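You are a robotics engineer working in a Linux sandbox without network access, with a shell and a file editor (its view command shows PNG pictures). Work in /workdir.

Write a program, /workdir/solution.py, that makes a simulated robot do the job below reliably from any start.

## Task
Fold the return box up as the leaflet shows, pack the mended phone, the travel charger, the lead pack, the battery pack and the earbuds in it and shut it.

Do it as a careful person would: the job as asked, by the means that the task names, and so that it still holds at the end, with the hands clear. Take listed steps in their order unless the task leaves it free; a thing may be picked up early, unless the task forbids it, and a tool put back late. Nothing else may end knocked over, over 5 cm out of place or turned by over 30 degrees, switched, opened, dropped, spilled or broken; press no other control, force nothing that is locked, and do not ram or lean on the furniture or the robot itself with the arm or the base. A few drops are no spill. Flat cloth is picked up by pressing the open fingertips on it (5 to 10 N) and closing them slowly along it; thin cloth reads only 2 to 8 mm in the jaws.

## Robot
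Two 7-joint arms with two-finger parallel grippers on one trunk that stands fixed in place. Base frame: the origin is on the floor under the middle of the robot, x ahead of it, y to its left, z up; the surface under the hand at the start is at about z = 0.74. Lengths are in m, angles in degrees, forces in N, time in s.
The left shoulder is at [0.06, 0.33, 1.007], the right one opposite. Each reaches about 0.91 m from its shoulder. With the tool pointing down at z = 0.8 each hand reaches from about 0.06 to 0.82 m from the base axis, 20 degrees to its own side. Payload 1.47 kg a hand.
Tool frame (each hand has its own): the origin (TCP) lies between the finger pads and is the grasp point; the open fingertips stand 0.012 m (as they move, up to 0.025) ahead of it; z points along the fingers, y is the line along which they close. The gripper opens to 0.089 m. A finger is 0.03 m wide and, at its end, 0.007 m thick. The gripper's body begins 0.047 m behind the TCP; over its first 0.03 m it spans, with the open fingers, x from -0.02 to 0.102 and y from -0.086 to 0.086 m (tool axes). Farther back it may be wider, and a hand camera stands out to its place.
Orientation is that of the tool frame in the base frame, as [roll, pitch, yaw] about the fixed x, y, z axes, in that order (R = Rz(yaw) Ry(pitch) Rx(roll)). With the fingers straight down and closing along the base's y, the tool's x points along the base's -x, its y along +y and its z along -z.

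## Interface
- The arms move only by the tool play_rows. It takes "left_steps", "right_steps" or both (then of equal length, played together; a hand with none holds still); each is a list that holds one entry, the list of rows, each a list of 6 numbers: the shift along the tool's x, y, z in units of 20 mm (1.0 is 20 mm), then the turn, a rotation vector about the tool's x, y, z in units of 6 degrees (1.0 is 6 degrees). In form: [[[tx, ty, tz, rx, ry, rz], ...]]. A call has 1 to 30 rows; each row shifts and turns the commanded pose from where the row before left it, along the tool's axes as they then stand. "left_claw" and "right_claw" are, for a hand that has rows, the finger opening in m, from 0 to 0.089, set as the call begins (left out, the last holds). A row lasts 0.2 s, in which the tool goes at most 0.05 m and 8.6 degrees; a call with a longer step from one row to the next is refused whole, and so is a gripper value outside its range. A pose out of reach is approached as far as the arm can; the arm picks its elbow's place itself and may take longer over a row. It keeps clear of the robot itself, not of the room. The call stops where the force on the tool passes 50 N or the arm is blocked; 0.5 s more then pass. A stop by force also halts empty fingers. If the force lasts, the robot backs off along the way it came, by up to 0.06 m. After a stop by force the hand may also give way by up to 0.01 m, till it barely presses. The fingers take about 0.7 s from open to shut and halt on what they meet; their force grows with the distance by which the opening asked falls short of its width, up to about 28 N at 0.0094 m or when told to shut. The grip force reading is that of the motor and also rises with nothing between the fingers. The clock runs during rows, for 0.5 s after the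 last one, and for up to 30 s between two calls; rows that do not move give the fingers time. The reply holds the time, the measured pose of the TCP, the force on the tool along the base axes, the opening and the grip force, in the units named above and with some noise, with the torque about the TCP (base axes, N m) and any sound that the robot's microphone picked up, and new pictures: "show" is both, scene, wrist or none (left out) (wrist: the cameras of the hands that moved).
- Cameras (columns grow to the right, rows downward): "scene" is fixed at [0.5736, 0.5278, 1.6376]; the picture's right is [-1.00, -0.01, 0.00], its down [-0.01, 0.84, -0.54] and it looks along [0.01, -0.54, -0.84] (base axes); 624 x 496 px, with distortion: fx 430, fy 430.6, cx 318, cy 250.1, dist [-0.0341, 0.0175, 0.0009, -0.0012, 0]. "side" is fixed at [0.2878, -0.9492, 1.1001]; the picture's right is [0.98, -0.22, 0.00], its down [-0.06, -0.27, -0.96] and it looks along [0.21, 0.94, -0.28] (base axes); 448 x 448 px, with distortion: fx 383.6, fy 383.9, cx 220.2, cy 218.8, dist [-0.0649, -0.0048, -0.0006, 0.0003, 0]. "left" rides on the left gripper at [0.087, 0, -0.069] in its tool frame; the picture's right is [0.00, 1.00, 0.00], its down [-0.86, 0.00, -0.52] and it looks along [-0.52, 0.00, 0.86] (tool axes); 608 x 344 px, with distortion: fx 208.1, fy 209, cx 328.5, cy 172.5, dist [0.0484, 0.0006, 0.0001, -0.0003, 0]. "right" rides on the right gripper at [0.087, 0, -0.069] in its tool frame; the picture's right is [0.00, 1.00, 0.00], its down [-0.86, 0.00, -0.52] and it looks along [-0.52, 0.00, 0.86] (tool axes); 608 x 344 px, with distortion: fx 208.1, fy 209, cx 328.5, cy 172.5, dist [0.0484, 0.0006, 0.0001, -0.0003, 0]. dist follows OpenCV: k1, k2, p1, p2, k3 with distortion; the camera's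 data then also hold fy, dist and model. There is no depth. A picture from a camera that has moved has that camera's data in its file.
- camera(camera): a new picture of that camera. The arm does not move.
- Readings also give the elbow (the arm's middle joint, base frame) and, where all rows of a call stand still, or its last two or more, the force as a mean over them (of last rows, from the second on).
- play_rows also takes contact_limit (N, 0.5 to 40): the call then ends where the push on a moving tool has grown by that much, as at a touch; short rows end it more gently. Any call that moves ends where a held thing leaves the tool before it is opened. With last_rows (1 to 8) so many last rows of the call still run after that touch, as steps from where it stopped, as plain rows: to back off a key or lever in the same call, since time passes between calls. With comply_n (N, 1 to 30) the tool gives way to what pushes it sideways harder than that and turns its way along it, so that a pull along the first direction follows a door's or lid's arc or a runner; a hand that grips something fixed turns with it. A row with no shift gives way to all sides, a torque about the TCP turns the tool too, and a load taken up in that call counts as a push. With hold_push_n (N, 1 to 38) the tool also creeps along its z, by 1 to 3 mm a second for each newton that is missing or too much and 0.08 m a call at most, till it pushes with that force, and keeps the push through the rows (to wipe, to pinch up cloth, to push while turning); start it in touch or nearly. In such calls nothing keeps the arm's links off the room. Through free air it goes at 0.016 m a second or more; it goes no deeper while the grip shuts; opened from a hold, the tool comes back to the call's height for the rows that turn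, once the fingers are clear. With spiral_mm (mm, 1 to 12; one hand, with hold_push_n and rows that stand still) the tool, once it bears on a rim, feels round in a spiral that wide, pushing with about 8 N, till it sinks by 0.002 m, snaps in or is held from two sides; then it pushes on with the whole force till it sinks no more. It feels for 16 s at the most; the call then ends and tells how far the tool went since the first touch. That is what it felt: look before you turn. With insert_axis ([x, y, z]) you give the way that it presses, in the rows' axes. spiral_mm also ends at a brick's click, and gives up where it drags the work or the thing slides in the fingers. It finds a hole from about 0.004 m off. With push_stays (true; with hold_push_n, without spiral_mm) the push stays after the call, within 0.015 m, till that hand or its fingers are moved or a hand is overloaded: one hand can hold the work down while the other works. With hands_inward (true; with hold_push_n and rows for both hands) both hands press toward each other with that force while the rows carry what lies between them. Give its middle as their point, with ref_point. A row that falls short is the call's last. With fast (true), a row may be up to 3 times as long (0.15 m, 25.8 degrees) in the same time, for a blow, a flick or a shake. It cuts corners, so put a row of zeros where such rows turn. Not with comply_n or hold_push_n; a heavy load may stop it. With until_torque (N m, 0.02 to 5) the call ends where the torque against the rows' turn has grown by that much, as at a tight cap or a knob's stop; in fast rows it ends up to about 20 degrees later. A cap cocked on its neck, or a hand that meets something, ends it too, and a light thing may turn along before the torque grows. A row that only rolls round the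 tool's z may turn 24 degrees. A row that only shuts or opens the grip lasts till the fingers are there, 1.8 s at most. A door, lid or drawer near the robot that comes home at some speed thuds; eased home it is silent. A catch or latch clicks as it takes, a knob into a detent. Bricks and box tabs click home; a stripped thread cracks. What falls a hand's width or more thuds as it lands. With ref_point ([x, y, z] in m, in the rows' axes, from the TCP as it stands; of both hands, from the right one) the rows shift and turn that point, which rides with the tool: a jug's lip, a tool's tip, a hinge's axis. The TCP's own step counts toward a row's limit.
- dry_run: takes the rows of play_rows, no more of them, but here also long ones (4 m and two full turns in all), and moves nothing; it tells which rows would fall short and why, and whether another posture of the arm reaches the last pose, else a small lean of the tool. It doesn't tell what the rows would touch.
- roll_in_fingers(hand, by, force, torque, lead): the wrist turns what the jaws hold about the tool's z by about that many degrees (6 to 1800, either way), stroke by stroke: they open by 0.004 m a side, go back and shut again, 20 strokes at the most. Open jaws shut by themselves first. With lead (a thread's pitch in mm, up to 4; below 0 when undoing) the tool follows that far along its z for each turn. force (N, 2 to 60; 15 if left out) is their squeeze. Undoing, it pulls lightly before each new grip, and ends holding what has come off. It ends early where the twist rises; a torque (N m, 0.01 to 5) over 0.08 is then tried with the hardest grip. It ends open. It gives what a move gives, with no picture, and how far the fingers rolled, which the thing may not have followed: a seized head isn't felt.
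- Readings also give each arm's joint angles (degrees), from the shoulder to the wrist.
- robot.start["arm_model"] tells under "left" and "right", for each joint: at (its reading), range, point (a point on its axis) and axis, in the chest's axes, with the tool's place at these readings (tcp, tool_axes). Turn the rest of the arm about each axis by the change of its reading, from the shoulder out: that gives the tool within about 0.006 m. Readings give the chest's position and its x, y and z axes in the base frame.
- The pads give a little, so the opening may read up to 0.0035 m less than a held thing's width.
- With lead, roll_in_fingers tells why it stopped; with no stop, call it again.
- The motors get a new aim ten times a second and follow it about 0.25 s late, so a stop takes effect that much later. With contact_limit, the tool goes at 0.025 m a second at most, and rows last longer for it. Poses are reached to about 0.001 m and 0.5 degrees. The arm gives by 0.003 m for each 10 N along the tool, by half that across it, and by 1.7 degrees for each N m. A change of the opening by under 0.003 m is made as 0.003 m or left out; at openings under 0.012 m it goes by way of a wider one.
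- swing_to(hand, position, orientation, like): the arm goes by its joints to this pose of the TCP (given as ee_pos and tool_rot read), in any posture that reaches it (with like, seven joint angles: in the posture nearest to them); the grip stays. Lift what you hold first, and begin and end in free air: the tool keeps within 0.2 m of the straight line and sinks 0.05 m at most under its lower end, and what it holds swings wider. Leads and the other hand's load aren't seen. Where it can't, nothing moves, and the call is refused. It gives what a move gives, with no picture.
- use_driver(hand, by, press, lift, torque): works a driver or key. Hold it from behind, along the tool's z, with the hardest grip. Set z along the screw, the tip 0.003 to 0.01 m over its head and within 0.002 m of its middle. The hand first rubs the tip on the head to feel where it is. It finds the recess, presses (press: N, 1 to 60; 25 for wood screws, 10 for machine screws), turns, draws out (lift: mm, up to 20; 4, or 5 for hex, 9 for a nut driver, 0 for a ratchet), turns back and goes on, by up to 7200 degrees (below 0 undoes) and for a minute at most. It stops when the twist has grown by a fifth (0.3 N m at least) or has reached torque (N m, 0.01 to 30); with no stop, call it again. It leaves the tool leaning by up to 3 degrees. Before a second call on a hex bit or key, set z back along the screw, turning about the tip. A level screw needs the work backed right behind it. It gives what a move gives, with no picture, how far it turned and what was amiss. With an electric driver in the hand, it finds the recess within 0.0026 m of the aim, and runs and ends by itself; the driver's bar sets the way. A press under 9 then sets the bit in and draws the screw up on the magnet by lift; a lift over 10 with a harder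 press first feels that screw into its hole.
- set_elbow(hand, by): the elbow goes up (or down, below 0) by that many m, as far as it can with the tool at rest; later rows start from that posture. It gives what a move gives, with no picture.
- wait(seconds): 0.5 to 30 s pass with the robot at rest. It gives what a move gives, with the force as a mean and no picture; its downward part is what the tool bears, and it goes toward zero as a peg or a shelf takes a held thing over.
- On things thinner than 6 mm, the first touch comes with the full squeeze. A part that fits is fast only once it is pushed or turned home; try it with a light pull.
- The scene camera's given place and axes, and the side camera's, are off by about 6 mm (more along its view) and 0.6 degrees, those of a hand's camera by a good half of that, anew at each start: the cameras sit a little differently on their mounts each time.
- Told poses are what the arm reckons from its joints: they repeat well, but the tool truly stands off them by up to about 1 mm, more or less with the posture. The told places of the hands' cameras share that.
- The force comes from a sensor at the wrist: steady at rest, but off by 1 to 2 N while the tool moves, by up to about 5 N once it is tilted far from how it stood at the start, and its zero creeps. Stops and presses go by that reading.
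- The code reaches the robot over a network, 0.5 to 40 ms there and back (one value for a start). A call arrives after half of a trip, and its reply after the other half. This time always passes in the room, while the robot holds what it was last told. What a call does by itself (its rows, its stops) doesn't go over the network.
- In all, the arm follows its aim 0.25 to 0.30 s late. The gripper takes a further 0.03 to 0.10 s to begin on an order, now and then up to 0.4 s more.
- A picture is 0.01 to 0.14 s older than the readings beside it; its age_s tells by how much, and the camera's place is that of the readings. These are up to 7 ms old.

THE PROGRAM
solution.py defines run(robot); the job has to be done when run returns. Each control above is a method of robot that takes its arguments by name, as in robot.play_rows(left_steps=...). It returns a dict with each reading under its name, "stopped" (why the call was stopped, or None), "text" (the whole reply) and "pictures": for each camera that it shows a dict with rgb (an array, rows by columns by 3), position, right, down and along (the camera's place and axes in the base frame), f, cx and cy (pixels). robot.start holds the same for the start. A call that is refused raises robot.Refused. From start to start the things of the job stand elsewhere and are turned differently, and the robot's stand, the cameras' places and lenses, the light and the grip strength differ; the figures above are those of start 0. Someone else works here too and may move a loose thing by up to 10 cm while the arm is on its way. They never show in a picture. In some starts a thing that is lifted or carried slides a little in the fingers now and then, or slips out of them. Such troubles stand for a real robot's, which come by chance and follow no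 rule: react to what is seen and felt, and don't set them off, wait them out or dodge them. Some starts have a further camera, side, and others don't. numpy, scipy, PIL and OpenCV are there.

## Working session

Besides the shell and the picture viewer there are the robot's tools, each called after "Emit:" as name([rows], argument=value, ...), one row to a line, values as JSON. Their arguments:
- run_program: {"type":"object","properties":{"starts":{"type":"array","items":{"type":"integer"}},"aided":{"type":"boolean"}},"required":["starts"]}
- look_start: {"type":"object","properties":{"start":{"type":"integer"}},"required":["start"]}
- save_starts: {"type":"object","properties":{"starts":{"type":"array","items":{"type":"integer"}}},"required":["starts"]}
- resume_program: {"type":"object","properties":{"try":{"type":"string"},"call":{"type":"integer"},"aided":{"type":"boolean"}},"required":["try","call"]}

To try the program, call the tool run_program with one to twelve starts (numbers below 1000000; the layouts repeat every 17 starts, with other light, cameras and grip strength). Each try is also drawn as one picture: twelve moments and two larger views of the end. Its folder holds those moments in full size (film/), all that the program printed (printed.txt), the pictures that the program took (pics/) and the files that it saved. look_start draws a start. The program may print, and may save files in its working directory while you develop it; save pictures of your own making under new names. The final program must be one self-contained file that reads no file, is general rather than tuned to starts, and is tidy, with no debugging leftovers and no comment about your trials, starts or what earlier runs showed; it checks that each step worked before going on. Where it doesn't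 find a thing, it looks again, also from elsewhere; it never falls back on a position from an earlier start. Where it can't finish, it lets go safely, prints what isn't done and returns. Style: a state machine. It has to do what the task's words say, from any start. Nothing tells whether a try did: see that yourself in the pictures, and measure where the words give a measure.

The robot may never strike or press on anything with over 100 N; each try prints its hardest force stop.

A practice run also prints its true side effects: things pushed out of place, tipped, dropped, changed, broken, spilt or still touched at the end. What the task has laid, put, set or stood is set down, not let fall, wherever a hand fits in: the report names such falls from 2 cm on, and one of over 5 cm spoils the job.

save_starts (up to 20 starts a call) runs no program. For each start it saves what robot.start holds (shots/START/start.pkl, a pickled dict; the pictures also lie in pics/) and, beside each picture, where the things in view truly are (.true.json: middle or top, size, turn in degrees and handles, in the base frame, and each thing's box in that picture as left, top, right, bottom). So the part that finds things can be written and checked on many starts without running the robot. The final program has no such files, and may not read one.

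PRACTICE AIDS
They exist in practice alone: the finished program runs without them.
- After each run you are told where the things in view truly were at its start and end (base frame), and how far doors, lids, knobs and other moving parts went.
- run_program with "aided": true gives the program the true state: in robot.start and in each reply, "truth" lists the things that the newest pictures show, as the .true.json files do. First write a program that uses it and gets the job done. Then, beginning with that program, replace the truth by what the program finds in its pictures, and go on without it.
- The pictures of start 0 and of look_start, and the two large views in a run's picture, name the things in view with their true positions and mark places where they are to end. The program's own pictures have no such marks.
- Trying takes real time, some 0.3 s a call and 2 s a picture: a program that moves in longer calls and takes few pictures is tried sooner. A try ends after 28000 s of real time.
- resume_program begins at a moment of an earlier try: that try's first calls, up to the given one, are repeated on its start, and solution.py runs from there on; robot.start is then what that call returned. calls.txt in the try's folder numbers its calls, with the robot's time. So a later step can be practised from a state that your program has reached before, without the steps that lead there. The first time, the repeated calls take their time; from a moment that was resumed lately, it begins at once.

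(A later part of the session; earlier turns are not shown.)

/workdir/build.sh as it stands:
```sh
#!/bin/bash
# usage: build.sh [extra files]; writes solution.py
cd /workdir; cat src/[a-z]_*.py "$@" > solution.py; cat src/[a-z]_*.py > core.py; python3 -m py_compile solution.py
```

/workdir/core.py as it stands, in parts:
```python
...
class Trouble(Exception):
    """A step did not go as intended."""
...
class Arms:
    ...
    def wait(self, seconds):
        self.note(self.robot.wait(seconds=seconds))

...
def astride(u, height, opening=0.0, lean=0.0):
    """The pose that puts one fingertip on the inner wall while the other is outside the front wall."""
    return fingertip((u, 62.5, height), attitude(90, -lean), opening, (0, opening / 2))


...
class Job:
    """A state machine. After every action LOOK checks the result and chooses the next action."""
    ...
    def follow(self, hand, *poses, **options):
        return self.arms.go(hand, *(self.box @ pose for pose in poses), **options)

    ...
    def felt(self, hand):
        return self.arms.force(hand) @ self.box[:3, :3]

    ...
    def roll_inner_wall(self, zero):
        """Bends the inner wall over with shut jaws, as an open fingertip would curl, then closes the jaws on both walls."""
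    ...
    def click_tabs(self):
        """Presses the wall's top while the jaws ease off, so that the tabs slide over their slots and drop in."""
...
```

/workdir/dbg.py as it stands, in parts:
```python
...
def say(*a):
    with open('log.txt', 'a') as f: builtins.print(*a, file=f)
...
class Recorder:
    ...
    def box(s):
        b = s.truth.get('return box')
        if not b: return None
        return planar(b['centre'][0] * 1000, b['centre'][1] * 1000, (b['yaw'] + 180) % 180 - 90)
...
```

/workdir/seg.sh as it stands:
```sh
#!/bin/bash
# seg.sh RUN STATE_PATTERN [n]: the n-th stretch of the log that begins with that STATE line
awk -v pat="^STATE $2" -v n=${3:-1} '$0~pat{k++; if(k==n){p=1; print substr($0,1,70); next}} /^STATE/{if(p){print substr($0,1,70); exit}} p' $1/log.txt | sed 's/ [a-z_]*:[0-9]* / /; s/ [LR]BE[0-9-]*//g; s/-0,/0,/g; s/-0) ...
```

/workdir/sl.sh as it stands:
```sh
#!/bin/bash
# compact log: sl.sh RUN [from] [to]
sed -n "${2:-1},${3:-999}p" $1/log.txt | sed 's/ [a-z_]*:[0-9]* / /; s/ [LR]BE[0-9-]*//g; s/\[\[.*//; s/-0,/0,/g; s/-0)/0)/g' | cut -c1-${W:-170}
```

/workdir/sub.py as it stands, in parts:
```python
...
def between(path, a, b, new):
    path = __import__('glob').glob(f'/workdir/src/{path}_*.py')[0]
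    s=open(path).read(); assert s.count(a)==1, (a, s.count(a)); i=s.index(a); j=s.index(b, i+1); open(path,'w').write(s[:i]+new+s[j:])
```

```bash
cd /workdir && ./seg.sh runs/050_start103 FRONT; ./seg.sh runs/050_start104 FRONT; ./seg.sh runs/038_start11 FRONT
```

```text
STATE FRONT_WALL front wall call 95 180s [ 469.3 -106.6    1.6]   [[13
#96 184s L(-176,64,29.8) F(0,0,0) R(21,-52,5.6) F(0,0,0) | RS84 RFE85 LFE85 B(469,-106,2)
#97 186s R(22,-51,4.2) F(-1,0,30) | RS84 RFE85 LFE85 B(470,-106,2)
  track front wall err [ 1.5 -0.6 -0.3] {} 
#100 188s L(-177,64,3.2) F(0,0,0) | RS84 RFE85 LFE85 B(470,-106,2)
#101 189s L(-177,64,3.4) F(0,0,0) | RS84 RFE85 LFE85 B(470,-106,2)
#102 191s L(-176,64,-0.2) F(0,0,0) | RS84 RFE85 LFE85 B(470,-106,2)
#103 192s L(-177,64,-1.2) F(0,0,0) | RS84 RFE85 LFE85 B(470,-106,2)
#104 193s L(-170,65,0.1) F(-7,1,3) | RS84 RFE85 LFE85 B(470,-106,2)
#105 194s L(-170,65,0.1) F(-7,1,3) | RS84 RFE85 LFE85 B(470,-106,2)
#106 195s L(-169,66,-0.1) F(-7,0,0) | RS84 RFE85 LFE85 B(471,-106,1)
#107 199s L(-140,66,44.6) F(-10,6,9) | RS84 RFE85 LFE85 WT38 IW20 B(473,-107,0)
#108 200s L(-178,64,28.2) F(0,0,0) | RS84 RFE85 LFE85 FW1 WT14 IW6 B(473,-107,0)
  track front wall err [ 1.4 -2.   1.8] {'wall top': (0, 14)} 
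#111 202s L(-176,65,2.8) F(0,0,0) | RS84 RFE85 LFE85 FW1 WT14 IW6 B(473,-107,0)
#112 203s L(-176,65,2.9) F(0,0,0) | RS84 RFE85 LFE85 FW1 WT14 IW6 B(473,-107,0)
#113 204s L(-173,64,1.2) F(-4,0,1) | RS84 RFE85 LFE85 WT15 IW6 B(473,-107,0)
#114 209s L(-45,63,72.6) F(-2,-1,2) | RS83 RFE89 LFE89 LS83 FW86 WT38 IW14 B(473,-107,0)
  track front wall err [ 1.8 -0.6  0.8] {'front wall': (0, 86), 'wall top': (0, 38), 'inner wall': (0, 14)} 
#117 211s L(-32,61,51.7) F(-7,1,15) | RS84 RFE98 LFE98 LS84 FW91 WT55 IW38 B(473,-107,0)
#118 214s L(-31,61,49.4) F(-4,-1,11) R(19,-51,4.1) F(2,0,29) | RS85 RFE98 LFE98 LS85 FW91 WT59 IW38 B(473,-107,0)
#119 216s L(-31,64,59.1) F(-1,-1,2) | RS85 RFE94 LFE94 LS85 FW91 WT50 IW29 B(473,-107,0)
#120 217s L(-56,64,59.3) F(0,0,3) w52.1 | RS85 RFE94 LFE94 LS85 FW91 WT50 IW29 B(473,-107,0)
#121 218s L(-53,64,48.6) F(-1,0,2) w52.1 | RS85 RFE94 LFE94 LS85 FW91 WT52 IW29 B(473,-107,0)
#122 220s L(-48,64,43.3) F(-1,0,3) w48.5 | RS85 RFE96 LFE96 LS85 FW91 WT58 IW33 B(473,-107,0)
#123 221s L(-42,64,37.6) F(0,1,6) w46.1 | RS85 RFE96 LFE96 LS85 FW91 WT62 IW40 B(473,-107,0)
#124 222s L(-45,63,28.4) F(0,0,4) w41.5 | RS88 RFE94 LFE94 LS88 FW91 WT77 IW42 B(473,-107,0)
#125 223s L(-48,63,24.4) F(-1,1,5) w32.9 | RS89 RFE91 LFE91 LS89 FW89 WT91 IW41 B(473,-107,0)
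#126 224s L(-51,64,23.0) F(0,0,2) w25.9 | RS90 RFE90 LFE90 LS90 FW88 WT97 IW47 B(473,-107,0)
#127 226s L(-54,64,22.2) F(1,-1,2) w19.7 | RS90 RFE90 LFE90 LS90 FW89 WT97 IW60 B(473,-107,0)
#128 227s L(-55,64,22.5) F(3,-2,3) w19.2 | RS90 RFE90 LFE90 LS90 FW89 WT97 IW62 B(473,-107,0)
#129 228s L(-55,64,22.5) F(4,-1,4) w18.7 | RS90 RFE90 LFE90 LS90 FW89 WT96 IW62 B(473,-107,0)
PRINT FRONT_WALL (front wall): the inner wall does not close up
#130 230s L(-53,64,24.5) F(2,0,3) w27.1 | RS90 RFE90 LFE90 LS90 FW88 WT94 IW52 B(473,-107,0)
#131 233s L(-56,63,166.2) F(0,0,0) w26.9 | RS88 RFE86 FW52 WT55 IW34 B(473,-106,0)
#132 235s R(12,-51,152.9) F(0,0,0) | RS88 RFE86 LFE86 LS88 FW52 WT55 IW34 B(473,-107,0)
#133 236s L(-56,64,167.3) F(0,0,0) w26.9 R(12,-51,152.6) F(0,0,0) | RS88 RFE86 LFE86 LS88 FW52 WT55 IW34 B(473,-107,0)
#134 240s L(50,120,189.4) F(0,0,-1) R(50,-120,189.8) F(0,0,0) | RS88 RFE86 LFE86 LS88 IW34 B(473,-107,0)
  locate front wall err [-0.7 -0.6  0.5] {'wall top': (86, 55), 'inner wall': (94, 34)} 
  things {'mend': '2,1', 'trav': '2,1', 'lead': '2,1', 'batt': '3,0', 'earb': '2,2'}
STATE FRONT_WALL front wall call 136 240s [ 472.3 -107.6    0.5]   [[1
STATE FRONT_WALL front wall call 106 196s [520.9 -39.1   8.1]   [[6, 6
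#107 201s L(-176,63,28.3) F(0,0,0) R(20,-50,5.1) F(0,0,0) | LFE86 RFE84 RS82 B(522,-40,8)
#108 203s R(22,-50,2.7) F(0,1,29) | LFE86 RFE84 RS82 B(523,-39,8)
  track front wall err [-1.7  0.5 -0.1] {} 
#111 205s L(-176,63,1.8) F(0,0,0) | LFE86 RFE84 RS82 B(523,-39,8)
#112 206s L(-176,63,2.1) F(0,0,0) | LFE86 RFE84 RS82 B(523,-39,8)
#113 207s L(-176,63,-1.7) F(0,0,0) | LFE86 RFE84 RS82 B(523,-39,8)
#114 208s L(-175,63,-2.7) F(0,0,0) | LFE86 RFE84 RS82 B(523,-39,8)
#115 210s L(-168,63,-1.3) F(-5,1,2) | LFE86 RFE84 RS82 B(523,-39,8)
#116 211s L(-168,63,-1.3) F(-6,0,2) | LFE86 RFE84 RS82 B(523,-39,8)
#117 214s L(-140,65,41.9) F(-11,6,8) | LFE86 RFE84 IW24 WT31 RS82 B(527,-40,7)
#118 216s L(-178,63,26.6) F(1,0,0) | LFE86 FW1 RFE84 IW7 WT11 RS82 B(527,-40,7)
  track front wall err [-2.4  0.3 -0.2] {'wall top': (0, 11)} 
#121 218s L(-176,63,2.1) F(0,0,0) | LFE86 FW1 RFE84 IW7 WT11 RS82 B(527,-40,7)
#122 219s L(-176,63,2.1) F(0,0,0) | LFE86 FW1 RFE84 IW7 WT11 RS82 B(527,-40,7)
#123 220s L(-172,63,0.0) F(-3,1,0) | LFE86 RFE84 IW7 WT12 RS82 B(527,-40,7)
#124 221s L(-172,63,-0.1) F(-4,1,1) | LFE86 RFE84 IW7 WT12 RS82 B(527,-39,6)
#125 226s L(-44,62,72.4) F(-1,-1,3) | LS87 LFE89 FW85 RFE89 IW17 WT37 RS82 B(527,-39,6)
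  track front wall err [-0.9 -0.7  0.9] {'front wall': (0, 85), 'inner wall': (0, 17), 'wall top': (0, 37)} 
#128 228s L(-30,62,47.2) F(-3,1,8) | LS88 LFE96 FW91 RFE98 IW21 WT77 RS88 B(527,-39,6)
#129 232s L(-30,62,46.5) F(-2,0,7) R(20,-49,2.8) F(3,-1,30) | LS88 LFE96 FW91 RFE98 IW20 WT79 RS88 B(527,-39,6)
#130 233s L(-31,63,58.8) F(0,2,2) | LS88 LFE90 FW90 RFE90 IW14 WT63 RS88 B(527,-39,6)
#131 234s L(-57,62,58.2) F(0,0,2) w52.4 | LS88 LFE90 FW89 RFE90 IW14 WT65 RS88 B(527,-39,6)
#132 236s L(-53,63,47.5) F(-1,2,2) w52.4 | LS88 LFE91 FW91 RFE92 IW14 WT65 RS88 B(527,-39,6)
#133 237s L(-48,63,42.3) F(-1,1,3) w47.5 | LS88 LFE92 FW91 RFE92 IW16 WT74 RS88 B(527,-39,6)
#134 238s L(-43,63,35.3) F(-1,1,4) w45.6 | LS89 LFE91 FW91 RFE92 IW18 WT84 RS89 B(527,-39,6)
#135 240s L(-45,62,27.2) F(0,1,4) w40.8 | LS90 LFE91 FW90 RFE91 IW20 WT97 RS90 B(527,-39,6)
#136 241s L(-45,62,25.8) F(2,1,7) w32.9 | LS90 LFE90 FW90 RFE90 IW27 WT98 RS90 B(527,-39,6)
#137 243s L(-49,62,24.7) F(1,0,2) w27.1 stopped in row 3 (left hand): the held thing left the tool; the commanded pose is now the measured one | LS90 LFE90 FW88 RFE90 IW4
#138 243s L(-50,62,23.8) F(1,2,6) w25.2 | LS90 LFE90 FW88 RFE90 IW47 WT96 RS90 B(527,-39,6)
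#139 245s L(-53,62,22.4) F(3,0,4) w19.2 | LS90 LFE90 FW89 RFE90 IW61 WT97 RS90 B(527,-39,6)
#140 247s L(-53,62,22.7) F(4,0,5) w18.7 | LS90 LFE90 FW89 RFE90 IW61 WT97 RS90 B(527,-39,6)
#141 248s L(-54,62,22.7) F(7,0,4) w18.7 | LS90 LFE90 FW89 RFE90 IW63 WT96 RS90 B(527,-39,7)
PRINT FRONT_WALL (front wall): the inner wall does not close up
#142 250s L(-52,62,25.0) F(2,0,3) w26.8 | LS90 LFE90 FW88 RFE90 IW51 WT95 RS90 B(527,-39,7)
#143 253s L(-55,63,164.3) F(0,0,0) w26.4 | FW52 RFE85 IW34 WT56 RS87 B(526,-39,7)
#144 255s R(12,-49,149.5) F(0,0,1) | LS88 LFE86 FW52 RFE85 IW34 WT56 RS87 B(525,-40,7)
#145 257s L(-56,63,164.9) F(0,0,0) w26.4 R(12,-49,149.0) F(0,0,0) | LS88 LFE86 FW52 RFE85 IW34 WT56 RS87 B(525,-40,7)
#146 260s L(50,120,190.0) F(1,0,0) R(50,-120,190.4) F(0,0,0) | LS88 LFE86 RFE85 IW34 RS87 B(525,-40,7)
  locate front wall err [-1.2  1.  -0.4] {'inner wall': (103, 34), 'wall top': (74, 56)} 
  things {'mend': '1,1', 'trav': '1,2', 'lead': '1,0', 'batt': '1,1', 'earb': '2,0'}
STATE FRONT_WALL front wall call 148 260s [523.7 -39.2   6.6]   [[3, 7
STATE FRONT_WALL front wall call 108 174s [389.2  76.7   4.6]   [[7, -
#109 179s L(-176,63,29.7) F(0,0,0) R(20,-50,4.2) F(-1,0,-1) | RFE72 RS81 LFE78 WT1 B(391,79,4)
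#110 181s R(22,-50,2.6) F(-2,-4,30) | RFE72 RS81 LFE78 WT1 B(391,80,4)
  track front wall err [-0.5 -1.3  0.2] {'left back ear': (81, 90), 'right back ear': (81, 95)}
#113 183s L(-175,63,2.4) F(0,0,0) | RFE72 RS81 LFE78 WT1 B(391,80,4)
#114 184s L(-175,62,2.5) F(0,0,0) | RFE72 RS81 LFE78 WT1 B(391,80,4)
#115 185s L(-175,63,-1.0) F(0,0,0) | RFE72 RS81 LFE78 WT1 B(391,80,4)
#116 186s L(-176,63,-1.8) F(-3,0,1) | RFE72 RS81 LFE78 WT1 B(391,80,4)
#117 188s L(-175,64,-2.4) F(-29,0,13) | RFE72 RS81 LFE78 WT1 B(391,80,4)
#118 189s L(-174,62,0.8) F(0,0,-1) | RFE72 RS81 LFE78 WT1 B(391,80,4)
#119 190s L(-170,63,1.0) F(0,0,0) | RFE72 RS81 LFE78 WT1 B(391,80,4)
#120 191s L(-169,63,0.6) F(-4,0,0) | RFE72 RS81 LFE78 WT1 B(391,80,4)
#121 194s L(-151,66,38.6) F(-11,6,4) | RFE72 RS81 LFE78 FW7 WT17 IW15 B(395,80,3)
#122 195s L(-177,63,23.8) F(0,0,0) | RFE72 RS81 LFE78 WT1 IW-1 B(395,80,3)
  track front wall err [-0.9 -1.2 -0.3] {'left back ear': (81, 90), 'right back ear': (81, 95)}
#125 196s L(-175,63,1.6) F(1,0,-1) | RFE72 RS81 LFE78 WT1 IW-1 B(395,80,3)
#126 198s L(-175,63,1.9) F(0,0,0) | RFE72 RS81 LFE78 WT1 IW-1 B(395,80,3)
#127 199s L(-168,63,0.4) F(-6,-1,1) | RFE72 RS81 LFE78 WT1 IW-1 B(395,80,3)
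#128 201s L(-153,67,32.0) F(-14,6,4) | RFE72 RS81 LFE78 FW3 WT17 IW14 B(398,80,1)
#129 204s L(-54,62,77.8) F(0,0,0) | LS89 RFE72 RS81 LFE78 WT12 IW2 B(398,80,1)
#130 205s L(-37,62,73.3) F(0,0,0) | LS89 RFE72 RS81 LFE78 WT12 B(398,80,1)
PRINT FRONT_WALL (front wall): the front wall does not come up
#131 206s L(-37,62,170.0) F(0,0,0) | RFE72 RS81 LFE78 WT12 B(398,80,1)
#132 208s R(14,-53,151.5) F(0,0,0) | LS89 RFE72 RS81 LFE78 WT12 B(397,80,1)
#133 209s L(-37,62,170.2) F(0,0,0) R(14,-53,151.3) F(-1,0,0) | LS89 RFE72 RS81 LFE78 WT12 B(397,80,1)
#134 212s L(50,120,190.1) F(0,0,-1) R(50,-120,190.1) F(-1,0,-1) | LS89 RFE72 RS81 LFE78 B(397,80,1)
  locate front wall err [-1.1 -2.6  0.7] {'left back ear': (81, 90), 'right back ear': (81, 94), 'wall top': (3, 12)}
  things {'mend': '2,0', 'earb': '2,0', 'lead': '4,0', 'batt': '3,0', 'trav': '1,2'}
STATE FRONT_WALL front wall call 136 212s [396.   77.4   1.7]   [[8, -
```

```bash
cd /workdir && ls runs | tail -30 | tr '\n' ' '; for r in 047* 048* 049*; do for d in runs/$r; do echo == $d; ./sl.sh $d | tail -24 | cut -c1-150; done; done
```

```text
036_start21 036_start22 036_start23 036_start24 036_start25 036_start27 036_start29 036_start31 037_start11 037_start3 037_start4 038_start11 039_start102 039_start103 040_start103 041_start102 041_start103 041_start104 041_start105 042_start105 043_start104 044_start104 045_start104 046_start102 046_start105 047_start105 048_start105 049_start105 050_start103 050_start104 == runs/047_start105
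#3 189s L(463,73,69.9) F(-1,0,4) | RS79 IW24 LFE102 RFE102 WT32 FW92 LS79 B(495,8,-5)
#4 190s L(467,73,63.2) F(1,0,6) | RS79 IW27 LFE102 RFE102 WT42 FW92 LS79 B(495,8,-5)
#5 191s L(469,73,57.2) F(-4,2,11) | RS80 IW45 LFE102 RFE102 WT38 FW92 LS80 B(495,8,-5)
#6 192s L(470,72,53.8) F(-10,4,20) | RS80 IW57 LFE101 RFE101 WT34 FW92 LS80 B(495,8,-5)
#7 196s L(471,72,51.6) F(-6,2,15) R(511,-45,2.7) F(3,-2,29) | RS82 IW57 LFE101 RFE101 WT38 FW92 LS82 B(495,8,-5)
#8 197s L(470,72,59.2) F(-1,-1,2) | RS82 IW48 LFE94 RFE94 WT34 FW91 LS82 B(495,8,-5)
#9 198s L(445,75,59.7) F(0,0,2) w52.4 | RS82 IW47 LFE94 RFE94 WT33 FW91 LS82 B(495,8,-5)
#10 199s L(450,75,48.9) F(-1,1,3) w52.7 | RS82 IW48 LFE94 RFE94 WT34 FW91 LS82 B(495,8,-5)
#11 201s L(455,75,43.7) F(-1,2,4) w48.8 | RS82 IW53 LFE95 RFE95 WT39 FW91 LS82 B(495,8,-5)
#12 202s L(458,74,37.6) F(-1,3,8) w46.1 | RS82 IW66 LFE95 RFE95 WT39 FW91 LS82 B(495,8,-5)
#13 203s L(457,74,32.9) F(-4,5,15) w42.5 | RS83 IW83 LFE93 RFE93 WT34 FW91 LS83 B(495,8,-5)
#14 204s L(454,75,30.7) F(-6,4,18) w36.0 | RS84 IW95 LFE92 RFE92 WT34 FW91 LS84 B(495,8,-5)
#15 205s L(451,75,28.9) F(-7,4,20) w27.2 | RS85 IW102 LFE92 RFE92 WT37 FW91 LS85 B(495,8,-5)
#16 206s L(448,75,25.9) F(-5,3,16) w23.2 | RS86 IW109 LFE90 RFE90 WT40 FW89 LS86 B(495,8,-5)
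#17 208s L(445,75,21.8) F(-5,4,15) w15.1 | RS87 IW119 LFE90 RFE90 WT46 FW90 LS87 B(495,8,-5)
#18 209s L(442,75,19.9) F(-6,3,12) w9.5 | RS88 IW122 LFE90 RFE90 WT56 FW91 LS88 B(495,8,-5)
#19 210s R(501,-46,49.1) F(0,0,0) | RS88 IW121 LFE90 RFE90 WT58 FW91 LS88 B(498,7,-5)
#20 212s R(434,-33,56.7) F(0,0,0) | RS88 IW120 LFE90 RFE90 WT59 FW91 LS88 B(498,7,-5)
#21 214s R(436,-32,51.1) F(-6,-3,33) | RS88 IW110 LFE90 RFE90 WT70 FW90 LS88 B(498,7,-5)
#22 216s L(445,74,18.0) F(1,1,-1) w10.8 heard: click, click | RS89 IW94 LFE90 RFE90 WT85 FW91 LS89 B(498,7,-5)
#23 217s L(445,74,18.2) F(0,1,-1) w13.7 | RS89 IW94 LFE90 RFE90 WT86 FW91 LS89 B(498,7,-5)
#24 219s L(445,74,19.1) F(0,1,-1) w35.6 | RS89 IW93 LFE90 RFE90 WT86 FW91 LS89 B(498,7,-5)
#25 220s L(442,76,99.5) F(0,0,-1) w35.6 | RS89 IW93 LFE90 RFE90 WT86 FW91 LS89 B(498,8,-5)
#26 221s L(443,75,99.4) F(0,1,-1) w35.6 R(430,-36,76.5) F(0,0,0) | RS89 IW93 LFE90 RFE90 WT86 FW89 LS89 B(492,4,-5)
== runs/048_start105
#1 122s L(516,67,2.4) F(-3,4,28) R(471,-88,23.2) F(-4,-8,8) | RS146 LS81 RFE-26 LFE80 B(491,7,-3)
#2 128s L(516,67,2.4) F(-2,4,28) R(471,-88,22.8) F(-3,-7,7) | RS147 LS81 RFE-28 LFE80 B(491,8,-3)
#3 133s L(516,67,2.4) F(-2,4,28) R(471,-88,22.9) F(-3,-7,7) | RS147 LS81 RFE-28 LFE80 B(492,8,-3)
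#4 139s L(517,68,2.4) F(-2,4,28) R(472,-87,22.9) F(-3,-7,7) | RS147 LS81 RFE-28 LFE80 B(492,8,-3)
#5 144s L(517,68,2.4) F(-2,4,27) R(472,-87,22.7) F(-3,-7,7) | RS147 LS81 RFE-28 LFE80 B(492,8,-3)
#6 146s R(468,-135,70.7) F(0,0,0) | RS88 LS81 RFE-13 LFE80 B(492,8,-3)
#7 152s L(517,67,2.4) F(-2,4,27) R(468,-135,70.6) F(0,0,0) | RS88 LS81 RFE-13 LFE80 B(492,8,-3)
#8 156s R(526,-69,5.2) F(2,1,2) | RS88 LS81 RFE-13 LFE80 B(492,7,-3)
#9 161s L(517,67,2.4) F(-2,4,28) R(525,-70,4.9) F(2,0,2) | RS88 LS81 RFE-13 LFE80 B(492,7,-4)
#10 162s R(559,-65,3.5) F(0,0,0) | RS86 LS81 LFE80 B(492,7,-4)
#11 164s R(559,-66,70.6) F(0,0,0) | RS84 LS81 LFE80 B(492,7,-4)
#12 169s R(452,-62,5.6) F(-4,2,6) | RS88 LS81 RFE136 LFE80 B(494,8,-3)
#13 173s L(518,68,2.6) F(0,4,26) R(452,-62,5.5) F(-3,2,6) | RS88 LS81 RFE136 LFE80 B(494,8,-3)
#14 174s R(420,-58,3.1) F(0,0,2) | RS86 LS81 RFE98 LFE80 B(494,8,-3)
#15 175s R(420,-59,69.7) F(0,0,0) | RS85 LS81 RFE78 LFE80 B(494,8,-3)
#16 177s R(470,-118,32.8) F(-1,-11,2) | RS92 LS81 RFE78 LFE80 B(494,8,-3)
#17 181s L(518,68,2.6) F(-1,5,28) R(470,-118,32.8) F(-1,-11,1) | RS92 LS81 RFE78 LFE80 B(494,8,-3)
#18 182s R(468,-126,31.1) F(0,0,0) | RS88 LS81 RFE78 LFE80 B(494,8,-3)
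#19 187s L(518,68,2.6) F(-1,4,28) R(468,-126,31.0) F(0,0,0) | RS88 LS81 RFE78 LFE80 B(494,8,-3)
== runs/049_start105
#6 184s L(-143,63,40.1) F(-5,0,3) | RS82 IW30 RFE80 WT37 FW5 LFE80 LS81 B(495,8,-5)
#7 185s L(-131,63,44.0) F(-4,0,2) | RS82 IW31 RFE80 WT48 FW6 LFE80 LS81 B(495,8,-5)
#8 186s L(-120,62,44.2) F(-4,-1,1) | RS82 IW31 RFE80 WT59 FW7 LFE80 LS81 B(495,8,-5)
#9 187s L(-109,62,42.2) F(-3,0,1) | RS82 IW31 RFE80 WT74 FW7 LFE80 LS81 B(495,8,-5)
#10 188s L(-104,63,51.9) F(-3,0,-1) | RS82 IW26 RFE80 WT74 FW14 LFE80 LS81 B(495,8,-5)
#11 190s L(-95,63,61.0) F(-3,0,-2) | RS82 IW24 RFE80 WT71 FW16 LFE80 LS81 B(495,8,-5)
#12 191s L(-78,63,68.4) F(-3,0,0) | RS82 IW24 RFE80 WT73 FW31 LFE80 LS81 B(495,8,-5)
#13 192s L(-58,62,68.7) F(0,0,0) | RS82 IW13 RFE80 WT39 FW10 LFE80 LS81 B(495,8,-5)
#14 193s L(-47,63,65.7) F(0,0,0) | RS82 IW13 RFE80 WT39 FW10 LFE80 LS81 B(495,8,-5)
#15 194s L(-37,63,59.1) F(0,0,0) | RS82 IW13 RFE80 WT39 FW10 LFE80 LS81 B(495,8,-5)
#16 195s L(-32,63,51.6) F(0,0,0) | RS82 IW13 RFE80 WT39 FW10 LFE80 LS81 B(495,8,-5)
#17 196s L(-29,63,43.1) F(0,0,0) | RS82 IW13 RFE80 WT39 FW10 LFE80 LS81 B(495,8,-5)
#18 200s L(-29,63,43.2) F(0,0,0) R(20,-51,2.7) F(2,-1,30) | RS82 IW13 RFE80 WT39 FW10 LFE80 LS81 B(495,8,-5)
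#19 201s L(-31,62,58.0) F(0,1,0) | RS82 IW13 RFE80 WT39 FW10 LFE80 LS81 B(495,8,-5)
#20 202s L(-57,62,58.6) F(0,0,-1) w52.4 | RS82 IW13 RFE80 WT39 FW10 LFE80 LS81 B(495,8,-5)
#21 204s L(-53,63,47.4) F(0,0,-1) w52.4 | RS82 IW13 RFE80 WT39 FW10 LFE80 LS81 B(495,8,-5)
#22 205s L(-48,63,41.0) F(0,1,0) w48.4 | RS82 IW13 RFE80 WT39 FW10 LFE80 LS81 B(495,8,-5)
#23 206s L(-45,62,32.2) F(0,0,0) w44.5 | RS82 IW13 RFE80 WT39 FW10 LFE83 LS81 B(495,8,-5)
#24 207s L(-46,62,24.7) F(0,1,0) w40.3 | RS82 IW13 RFE80 WT39 FW10 LFE84 LS81 B(495,8,-5)
#25 208s L(-48,62,21.4) F(0,1,0) w32.4 | RS82 IW13 RFE80 WT39 FW10 LFE85 LS81 B(495,8,-5)
#26 209s L(-52,63,20.6) F(0,0,-1) w25.2 | RS82 IW13 RFE80 WT39 FW10 LFE86 LS81 B(495,8,-5)
#27 210s L(-55,63,19.1) F(0,0,0) w18.4 | RS82 IW13 RFE80 WT39 FW10 LFE86 LS81 B(495,8,-5)
#28 212s L(-57,63,20.0) F(0,0,-1) w12.4 | RS82 IW13 RFE80 WT39 FW10 LFE87 LS81 B(495,8,-5)
#29 213s L(-58,63,20.2) F(1,0,1) w2.9 | RS82 IW13 RFE80 WT39 FW10 LFE90 LS80 B(495,8,-5)
```

```bash
cd /workdir && cat > exp/s1.py <<'EOF'
def _run(robot):
    Job.go_on = _go; Job(robot).go_on()
def _go(self):
    j = self
    j.arms.wait(0.5); j.box = REC.box()
    for u, height, opening, lean in ((-31, 58, 55, 0), (-22, 60, 52, 20), (-17, 48, 53, 20), (-13, 38, 55, 15), (-12, 27, 54, 8),
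                                     (-17, 16, 48, 3), (-25, 7, 40, 0), (-34, 5, 30, 0), (-42, 6, 22, 0), (-48, 8, 16, 0), (-52, 10, 12, 0)):
        j.follow('left', astride(u, height, opening, lean), jaws=opening, pause=2)
        say('   grip', j.arms.reading['left_grasp_force'])
    j.follow('left', astride(-58.5, 12), jaws=0, pause=4)
    say('   grip', j.arms.reading['left_grasp_force'])
    j.click_tabs()
EOF
./build.sh dbg.py exp/s1.py
```

```text
(no output)
```

Emit:
resume_program(try="runs/050_start104", call=130, aided=true)

```text
start 104: the program ran to its end; ended at 262 s after 21 calls; force stops 0; side effects: none; picture: runs/051_start104/film.png
truly, at the start (base frame, m): return box middle [0.544, -0.044, 0.741], turned -68.0 degrees; mended phone middle [0.603, 0.241, 0.748], turned 157.0 degrees; return box inside top [0.545, -0.043, 0.743], turned -68.0 degrees; travel charger middle [0.502, 0.198, 0.751], turned 107.0 degrees; lead pack middle [0.441, -0.316, 0.75], turned -10.0 degrees; battery pack middle [0.563, -0.303, 0.748], turned -67.0 degrees; earbuds middle [0.633, -0.231, 0.751], turned -83.0 degrees; return box left side middle [0.493, 0.082, 0.741], turned to 0.0 degrees (shut 90.0, open 0.0); return box left front ear middle [0.412, 0.049, 0.741], turned to -0.0 degrees (shut 90.0, open 0.0); return box left back ear middle [0.572, 0.113, 0.741], turned to 0.0 degrees (shut 90.0, open 0.0); return box front wall middle [0.465, -0.075, 0.741], turned to -0.0 degrees (shut 90.0, open 0.0); return box right front ear middle [0.513, -0.201, 0.741], turned to -0.0 degrees (shut 90.0, open 0.0); return box inner wall middle [0.415, -0.095, 0.741], turned to -0.0 degrees (shut 90.0, open 0.0); return box wall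 top middle [0.44, -0.085, 0.741], turned to -0.0 degrees (shut 90.0, open 0.0); return box left lid wing middle [0.653, 0.134, 0.741], turned to 0.0 degrees (shut 90.0, open 0.0); return box back wall middle [0.623, -0.012, 0.741], turned to -0.0 degrees (shut 90.0, open 0.0)
truly, at the end (base frame, m): return box middle [0.528, -0.039, 0.742], turned -84.0 degrees; mended phone middle [0.603, 0.241, 0.748], turned 157.0 degrees; return box inside top [0.529, -0.038, 0.743], turned -84.0 degrees; travel charger middle [0.502, 0.198, 0.751], turned 107.0 degrees; lead pack middle [0.441, -0.316, 0.75], turned -10.0 degrees; battery pack middle [0.563, -0.303, 0.748], turned -67.0 degrees; earbuds middle [0.621, -0.381, 0.751], turned -83.0 degrees; return box wall top middle [0.469, -0.045, 0.789], turned to 90.4 degrees (shut 90.0, open 0.0); return box right front ear middle [0.479, -0.127, 0.765], turned to 89.6 degrees (shut 90.0, open 0.0); return box front wall middle [0.466, -0.046, 0.765], turned to 89.4 degrees (shut 90.0, open 0.0); return box inner wall middle [0.473, -0.045, 0.765], turned to 88.8 degrees (shut 90.0, open 0.0); return box left front ear middle [0.46, 0.037, 0.765], turned to 89.6 degrees (shut 90.0, open 0.0); return box right side middle [0.54, -0.149, 0.765], turned to 89.8 degrees (shut 90.0, open 0.0); return box left side middle [0.515, 0.072, 0.765], turned to 89.9 degrees (shut 90.0, open 0.0); return box right back ear middle [0.599, -0.116, 0.765], turned to 81.6 degrees (shut 90.0, open 0.0); return box left back ear middle [0.579, 0.053, 0.765], turned to 82.9 degrees (shut 90.0, open 0.0)
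truly, parts that move: return box left side turns from 90 (shut) to 0 (open) degrees: 0 at the start, 0 to 146.6 on the way, 89.9 at the end; return box left front ear turns from 90 (shut) to 0 (open) degrees: -0 at the start, -27.9 to 150 on the way, 89.6 at the end; return box left back ear turns from 90 (shut) to 0 (open) degrees: 0 at the start, -27.9 to 143.3 on the way, 82.9 at the end; return box front wall turns from 90 (shut) to 0 (open) degrees: -0 at the start, -0.1 to 90.8 on the way, 89.4 at the end; return box right front ear turns from 90 (shut) to 0 (open) degrees: -0 at the start, -26.5 to 146.5 on the way, 89.6 at the end; return box inner wall turns from 90 (shut) to 0 (open) degrees: -0 at the start, -0 to 110.2 on the way, 88.8 at the end; return box wall top turns from 90 (shut) to 0 (open) degrees: -0 at the start, -0 to 97.4 on the way, 90.4 at the end; return box left lid wing turns from 90 (shut) to 0 (open) degrees: 0 at the start, 0 to 0.1 on the way, 0.1 at the end
```

```bash
cd /workdir && ./sl.sh runs/051_start104 | sed 's/ [LR]FE[0-9]*//g; s/ B(.*//'
```

```text
#1 234s L(488,19,58.9) F(0,2,2) R(552,-86,2.8) F(2,-2,31) | RS88 IW14 WT63 LS88 FW90
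#2 235s L(-58,62,58.0) F(0,-1,2) w55.2 | RS88 IW14 WT65 LS88 FW90
   grip 0.1
#3 237s L(-47,62,50.9) F(-1,1,1) w52.0 | RS88 IW13 WT63 LS88 FW90
   grip 0.1
#4 238s L(-42,62,39.4) F(-1,1,3) w52.4 | RS89 IW16 WT76 LS89 FW90
   grip 0.0
#5 239s L(-40,62,32.2) F(0,0,3) w56.4 | RS89 IW18 WT85 LS89 FW90
   grip 1.0
#6 240s L(-38,62,24.5) F(0,1,3) w54.4 | RS90 IW20 WT96 LS90 FW90
   grip 0.5
#7 242s L(-40,63,14.9) F(2,1,2) w48.4 | RS90 IW30 WT95 LS90 FW87
   grip 2.3
#8 244s L(-45,62,6.9) F(1,1,3) w40.0 | RS90 IW44 WT97 LS90 FW88
   grip 2.7
#9 245s L(-48,62,3.1) F(3,-1,0) w31.9 | RS90 IW56 WT97 LS90 FW88
   grip 4.9
#10 246s L(-53,63,3.6) F(3,-1,0) w23.2 | RS90 IW76 WT87 LS90 FW89
   grip 4.8
#11 247s L(-55,63,4.3) F(5,-3,-2) w19.9 | RS90 IW88 WT80 LS90 FW89
   grip 11.9
#12 248s L(-57,63,4.8) F(5,-3,-4) w16.1 | RS90 IW99 WT73 LS90 FW89
   grip 11.5
#13 250s L(-60,64,6.0) F(-2,2,-5) w9.6 | RS90 IW110 WT70 LS90 FW90
   grip 21.3
#14 251s R(10,-51,49.4) F(0,0,0) | RS90 IW110 WT70 LS90 FW90
#15 252s R(-57,-45,57.3) F(0,0,0) | RS90 IW110 WT70 LS90 FW90
#16 255s R(-54,-43,50.2) F(-5,1,35) heard: click, click | RS90 IW98 WT82 LS90 FW90
#17 256s L(-59,64,5.2) F(1,0,0) w11.5 | RS90 IW89 WT90 LS90 FW91
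#18 258s L(-59,64,5.6) F(0,0,0) w14.4 | RS90 IW89 WT90 LS90 FW91
#19 260s L(-59,64,5.6) F(0,0,0) w35.5 | RS90 IW89 WT90 LS90 FW91
#20 261s L(-58,62,97.8) F(0,0,0) w35.5 | RS90 IW89 WT90 LS90 FW91
#21 262s R(-61,-47,79.3) F(0,0,0) | RS90 IW89 WT90 LS90 FW89
```

```bash
cd /workdir && cat sub.py && python3 - <<'EOF'
from sub import *
between('h', '    def roll_inner_wall(self, zero):', '    def click_tabs(self):', '''    def roll_inner_wall(self, zero):
        """Bends the inner wall over with shut jaws, as an open fingertip would curl, then closes the jaws on both walls.

        They close low down and rise as they do, which helps the tabs over the floor.
        """
        def pinch(*stages):
            for u, height, opening, lean in stages:
                self.follow('left', astride(u, height, opening, lean), jaws=opening, pause=2)
                if (self.felt('left') - zero)[2] > 30:
                    raise Trouble('the inner wall does not go down')

        self.follow('left', astride(-40, 62), astride(-35, 52), astride(-31, 43), step=5)
        self.arms.wait(3)
        self.follow('left', astride(-31, 50), astride(-31, 58), pause=1)
        pinch((-31, 58, 55, 0), (-22, 60, 52, 20), (-17, 48, 53, 20), (-13, 38, 55, 15), (-12, 27, 54, 8), (-17, 16, 48, 3))
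        for _ in range(3):
            pinch((-25, 8, 40, 0), (-34, 6, 30, 0), (-42, 6.5, 22, 0), (-48, 8, 16, 0), (-52, 10, 12, 0))
            self.follow('left', astride(-58.5, 12), jaws=0, pause=4)
            if 5 < self.arms.opening('left') < 12.5:
                return
        raise Trouble('the inner wall does not close up')

''')
EOF
./build.sh dbg.py
```

```text
def sub(path, old, new):
    path = path if '/' in path or '.' in path else __import__('glob').glob(f'/workdir/src/{path}_*.py')[0]
    s=open(path).read(); assert s.count(old)==1, (path, old, s.count(old)); open(path,'w').write(s.replace(old,new))
def between(path, a, b, new):
    path = __import__('glob').glob(f'/workdir/src/{path}_*.py')[0]
    s=open(path).read(); assert s.count(a)==1, (a, s.count(a)); i=s.index(a); j=s.index(b, i+1); open(path,'w').write(s[:i]+new+s[j:])
```

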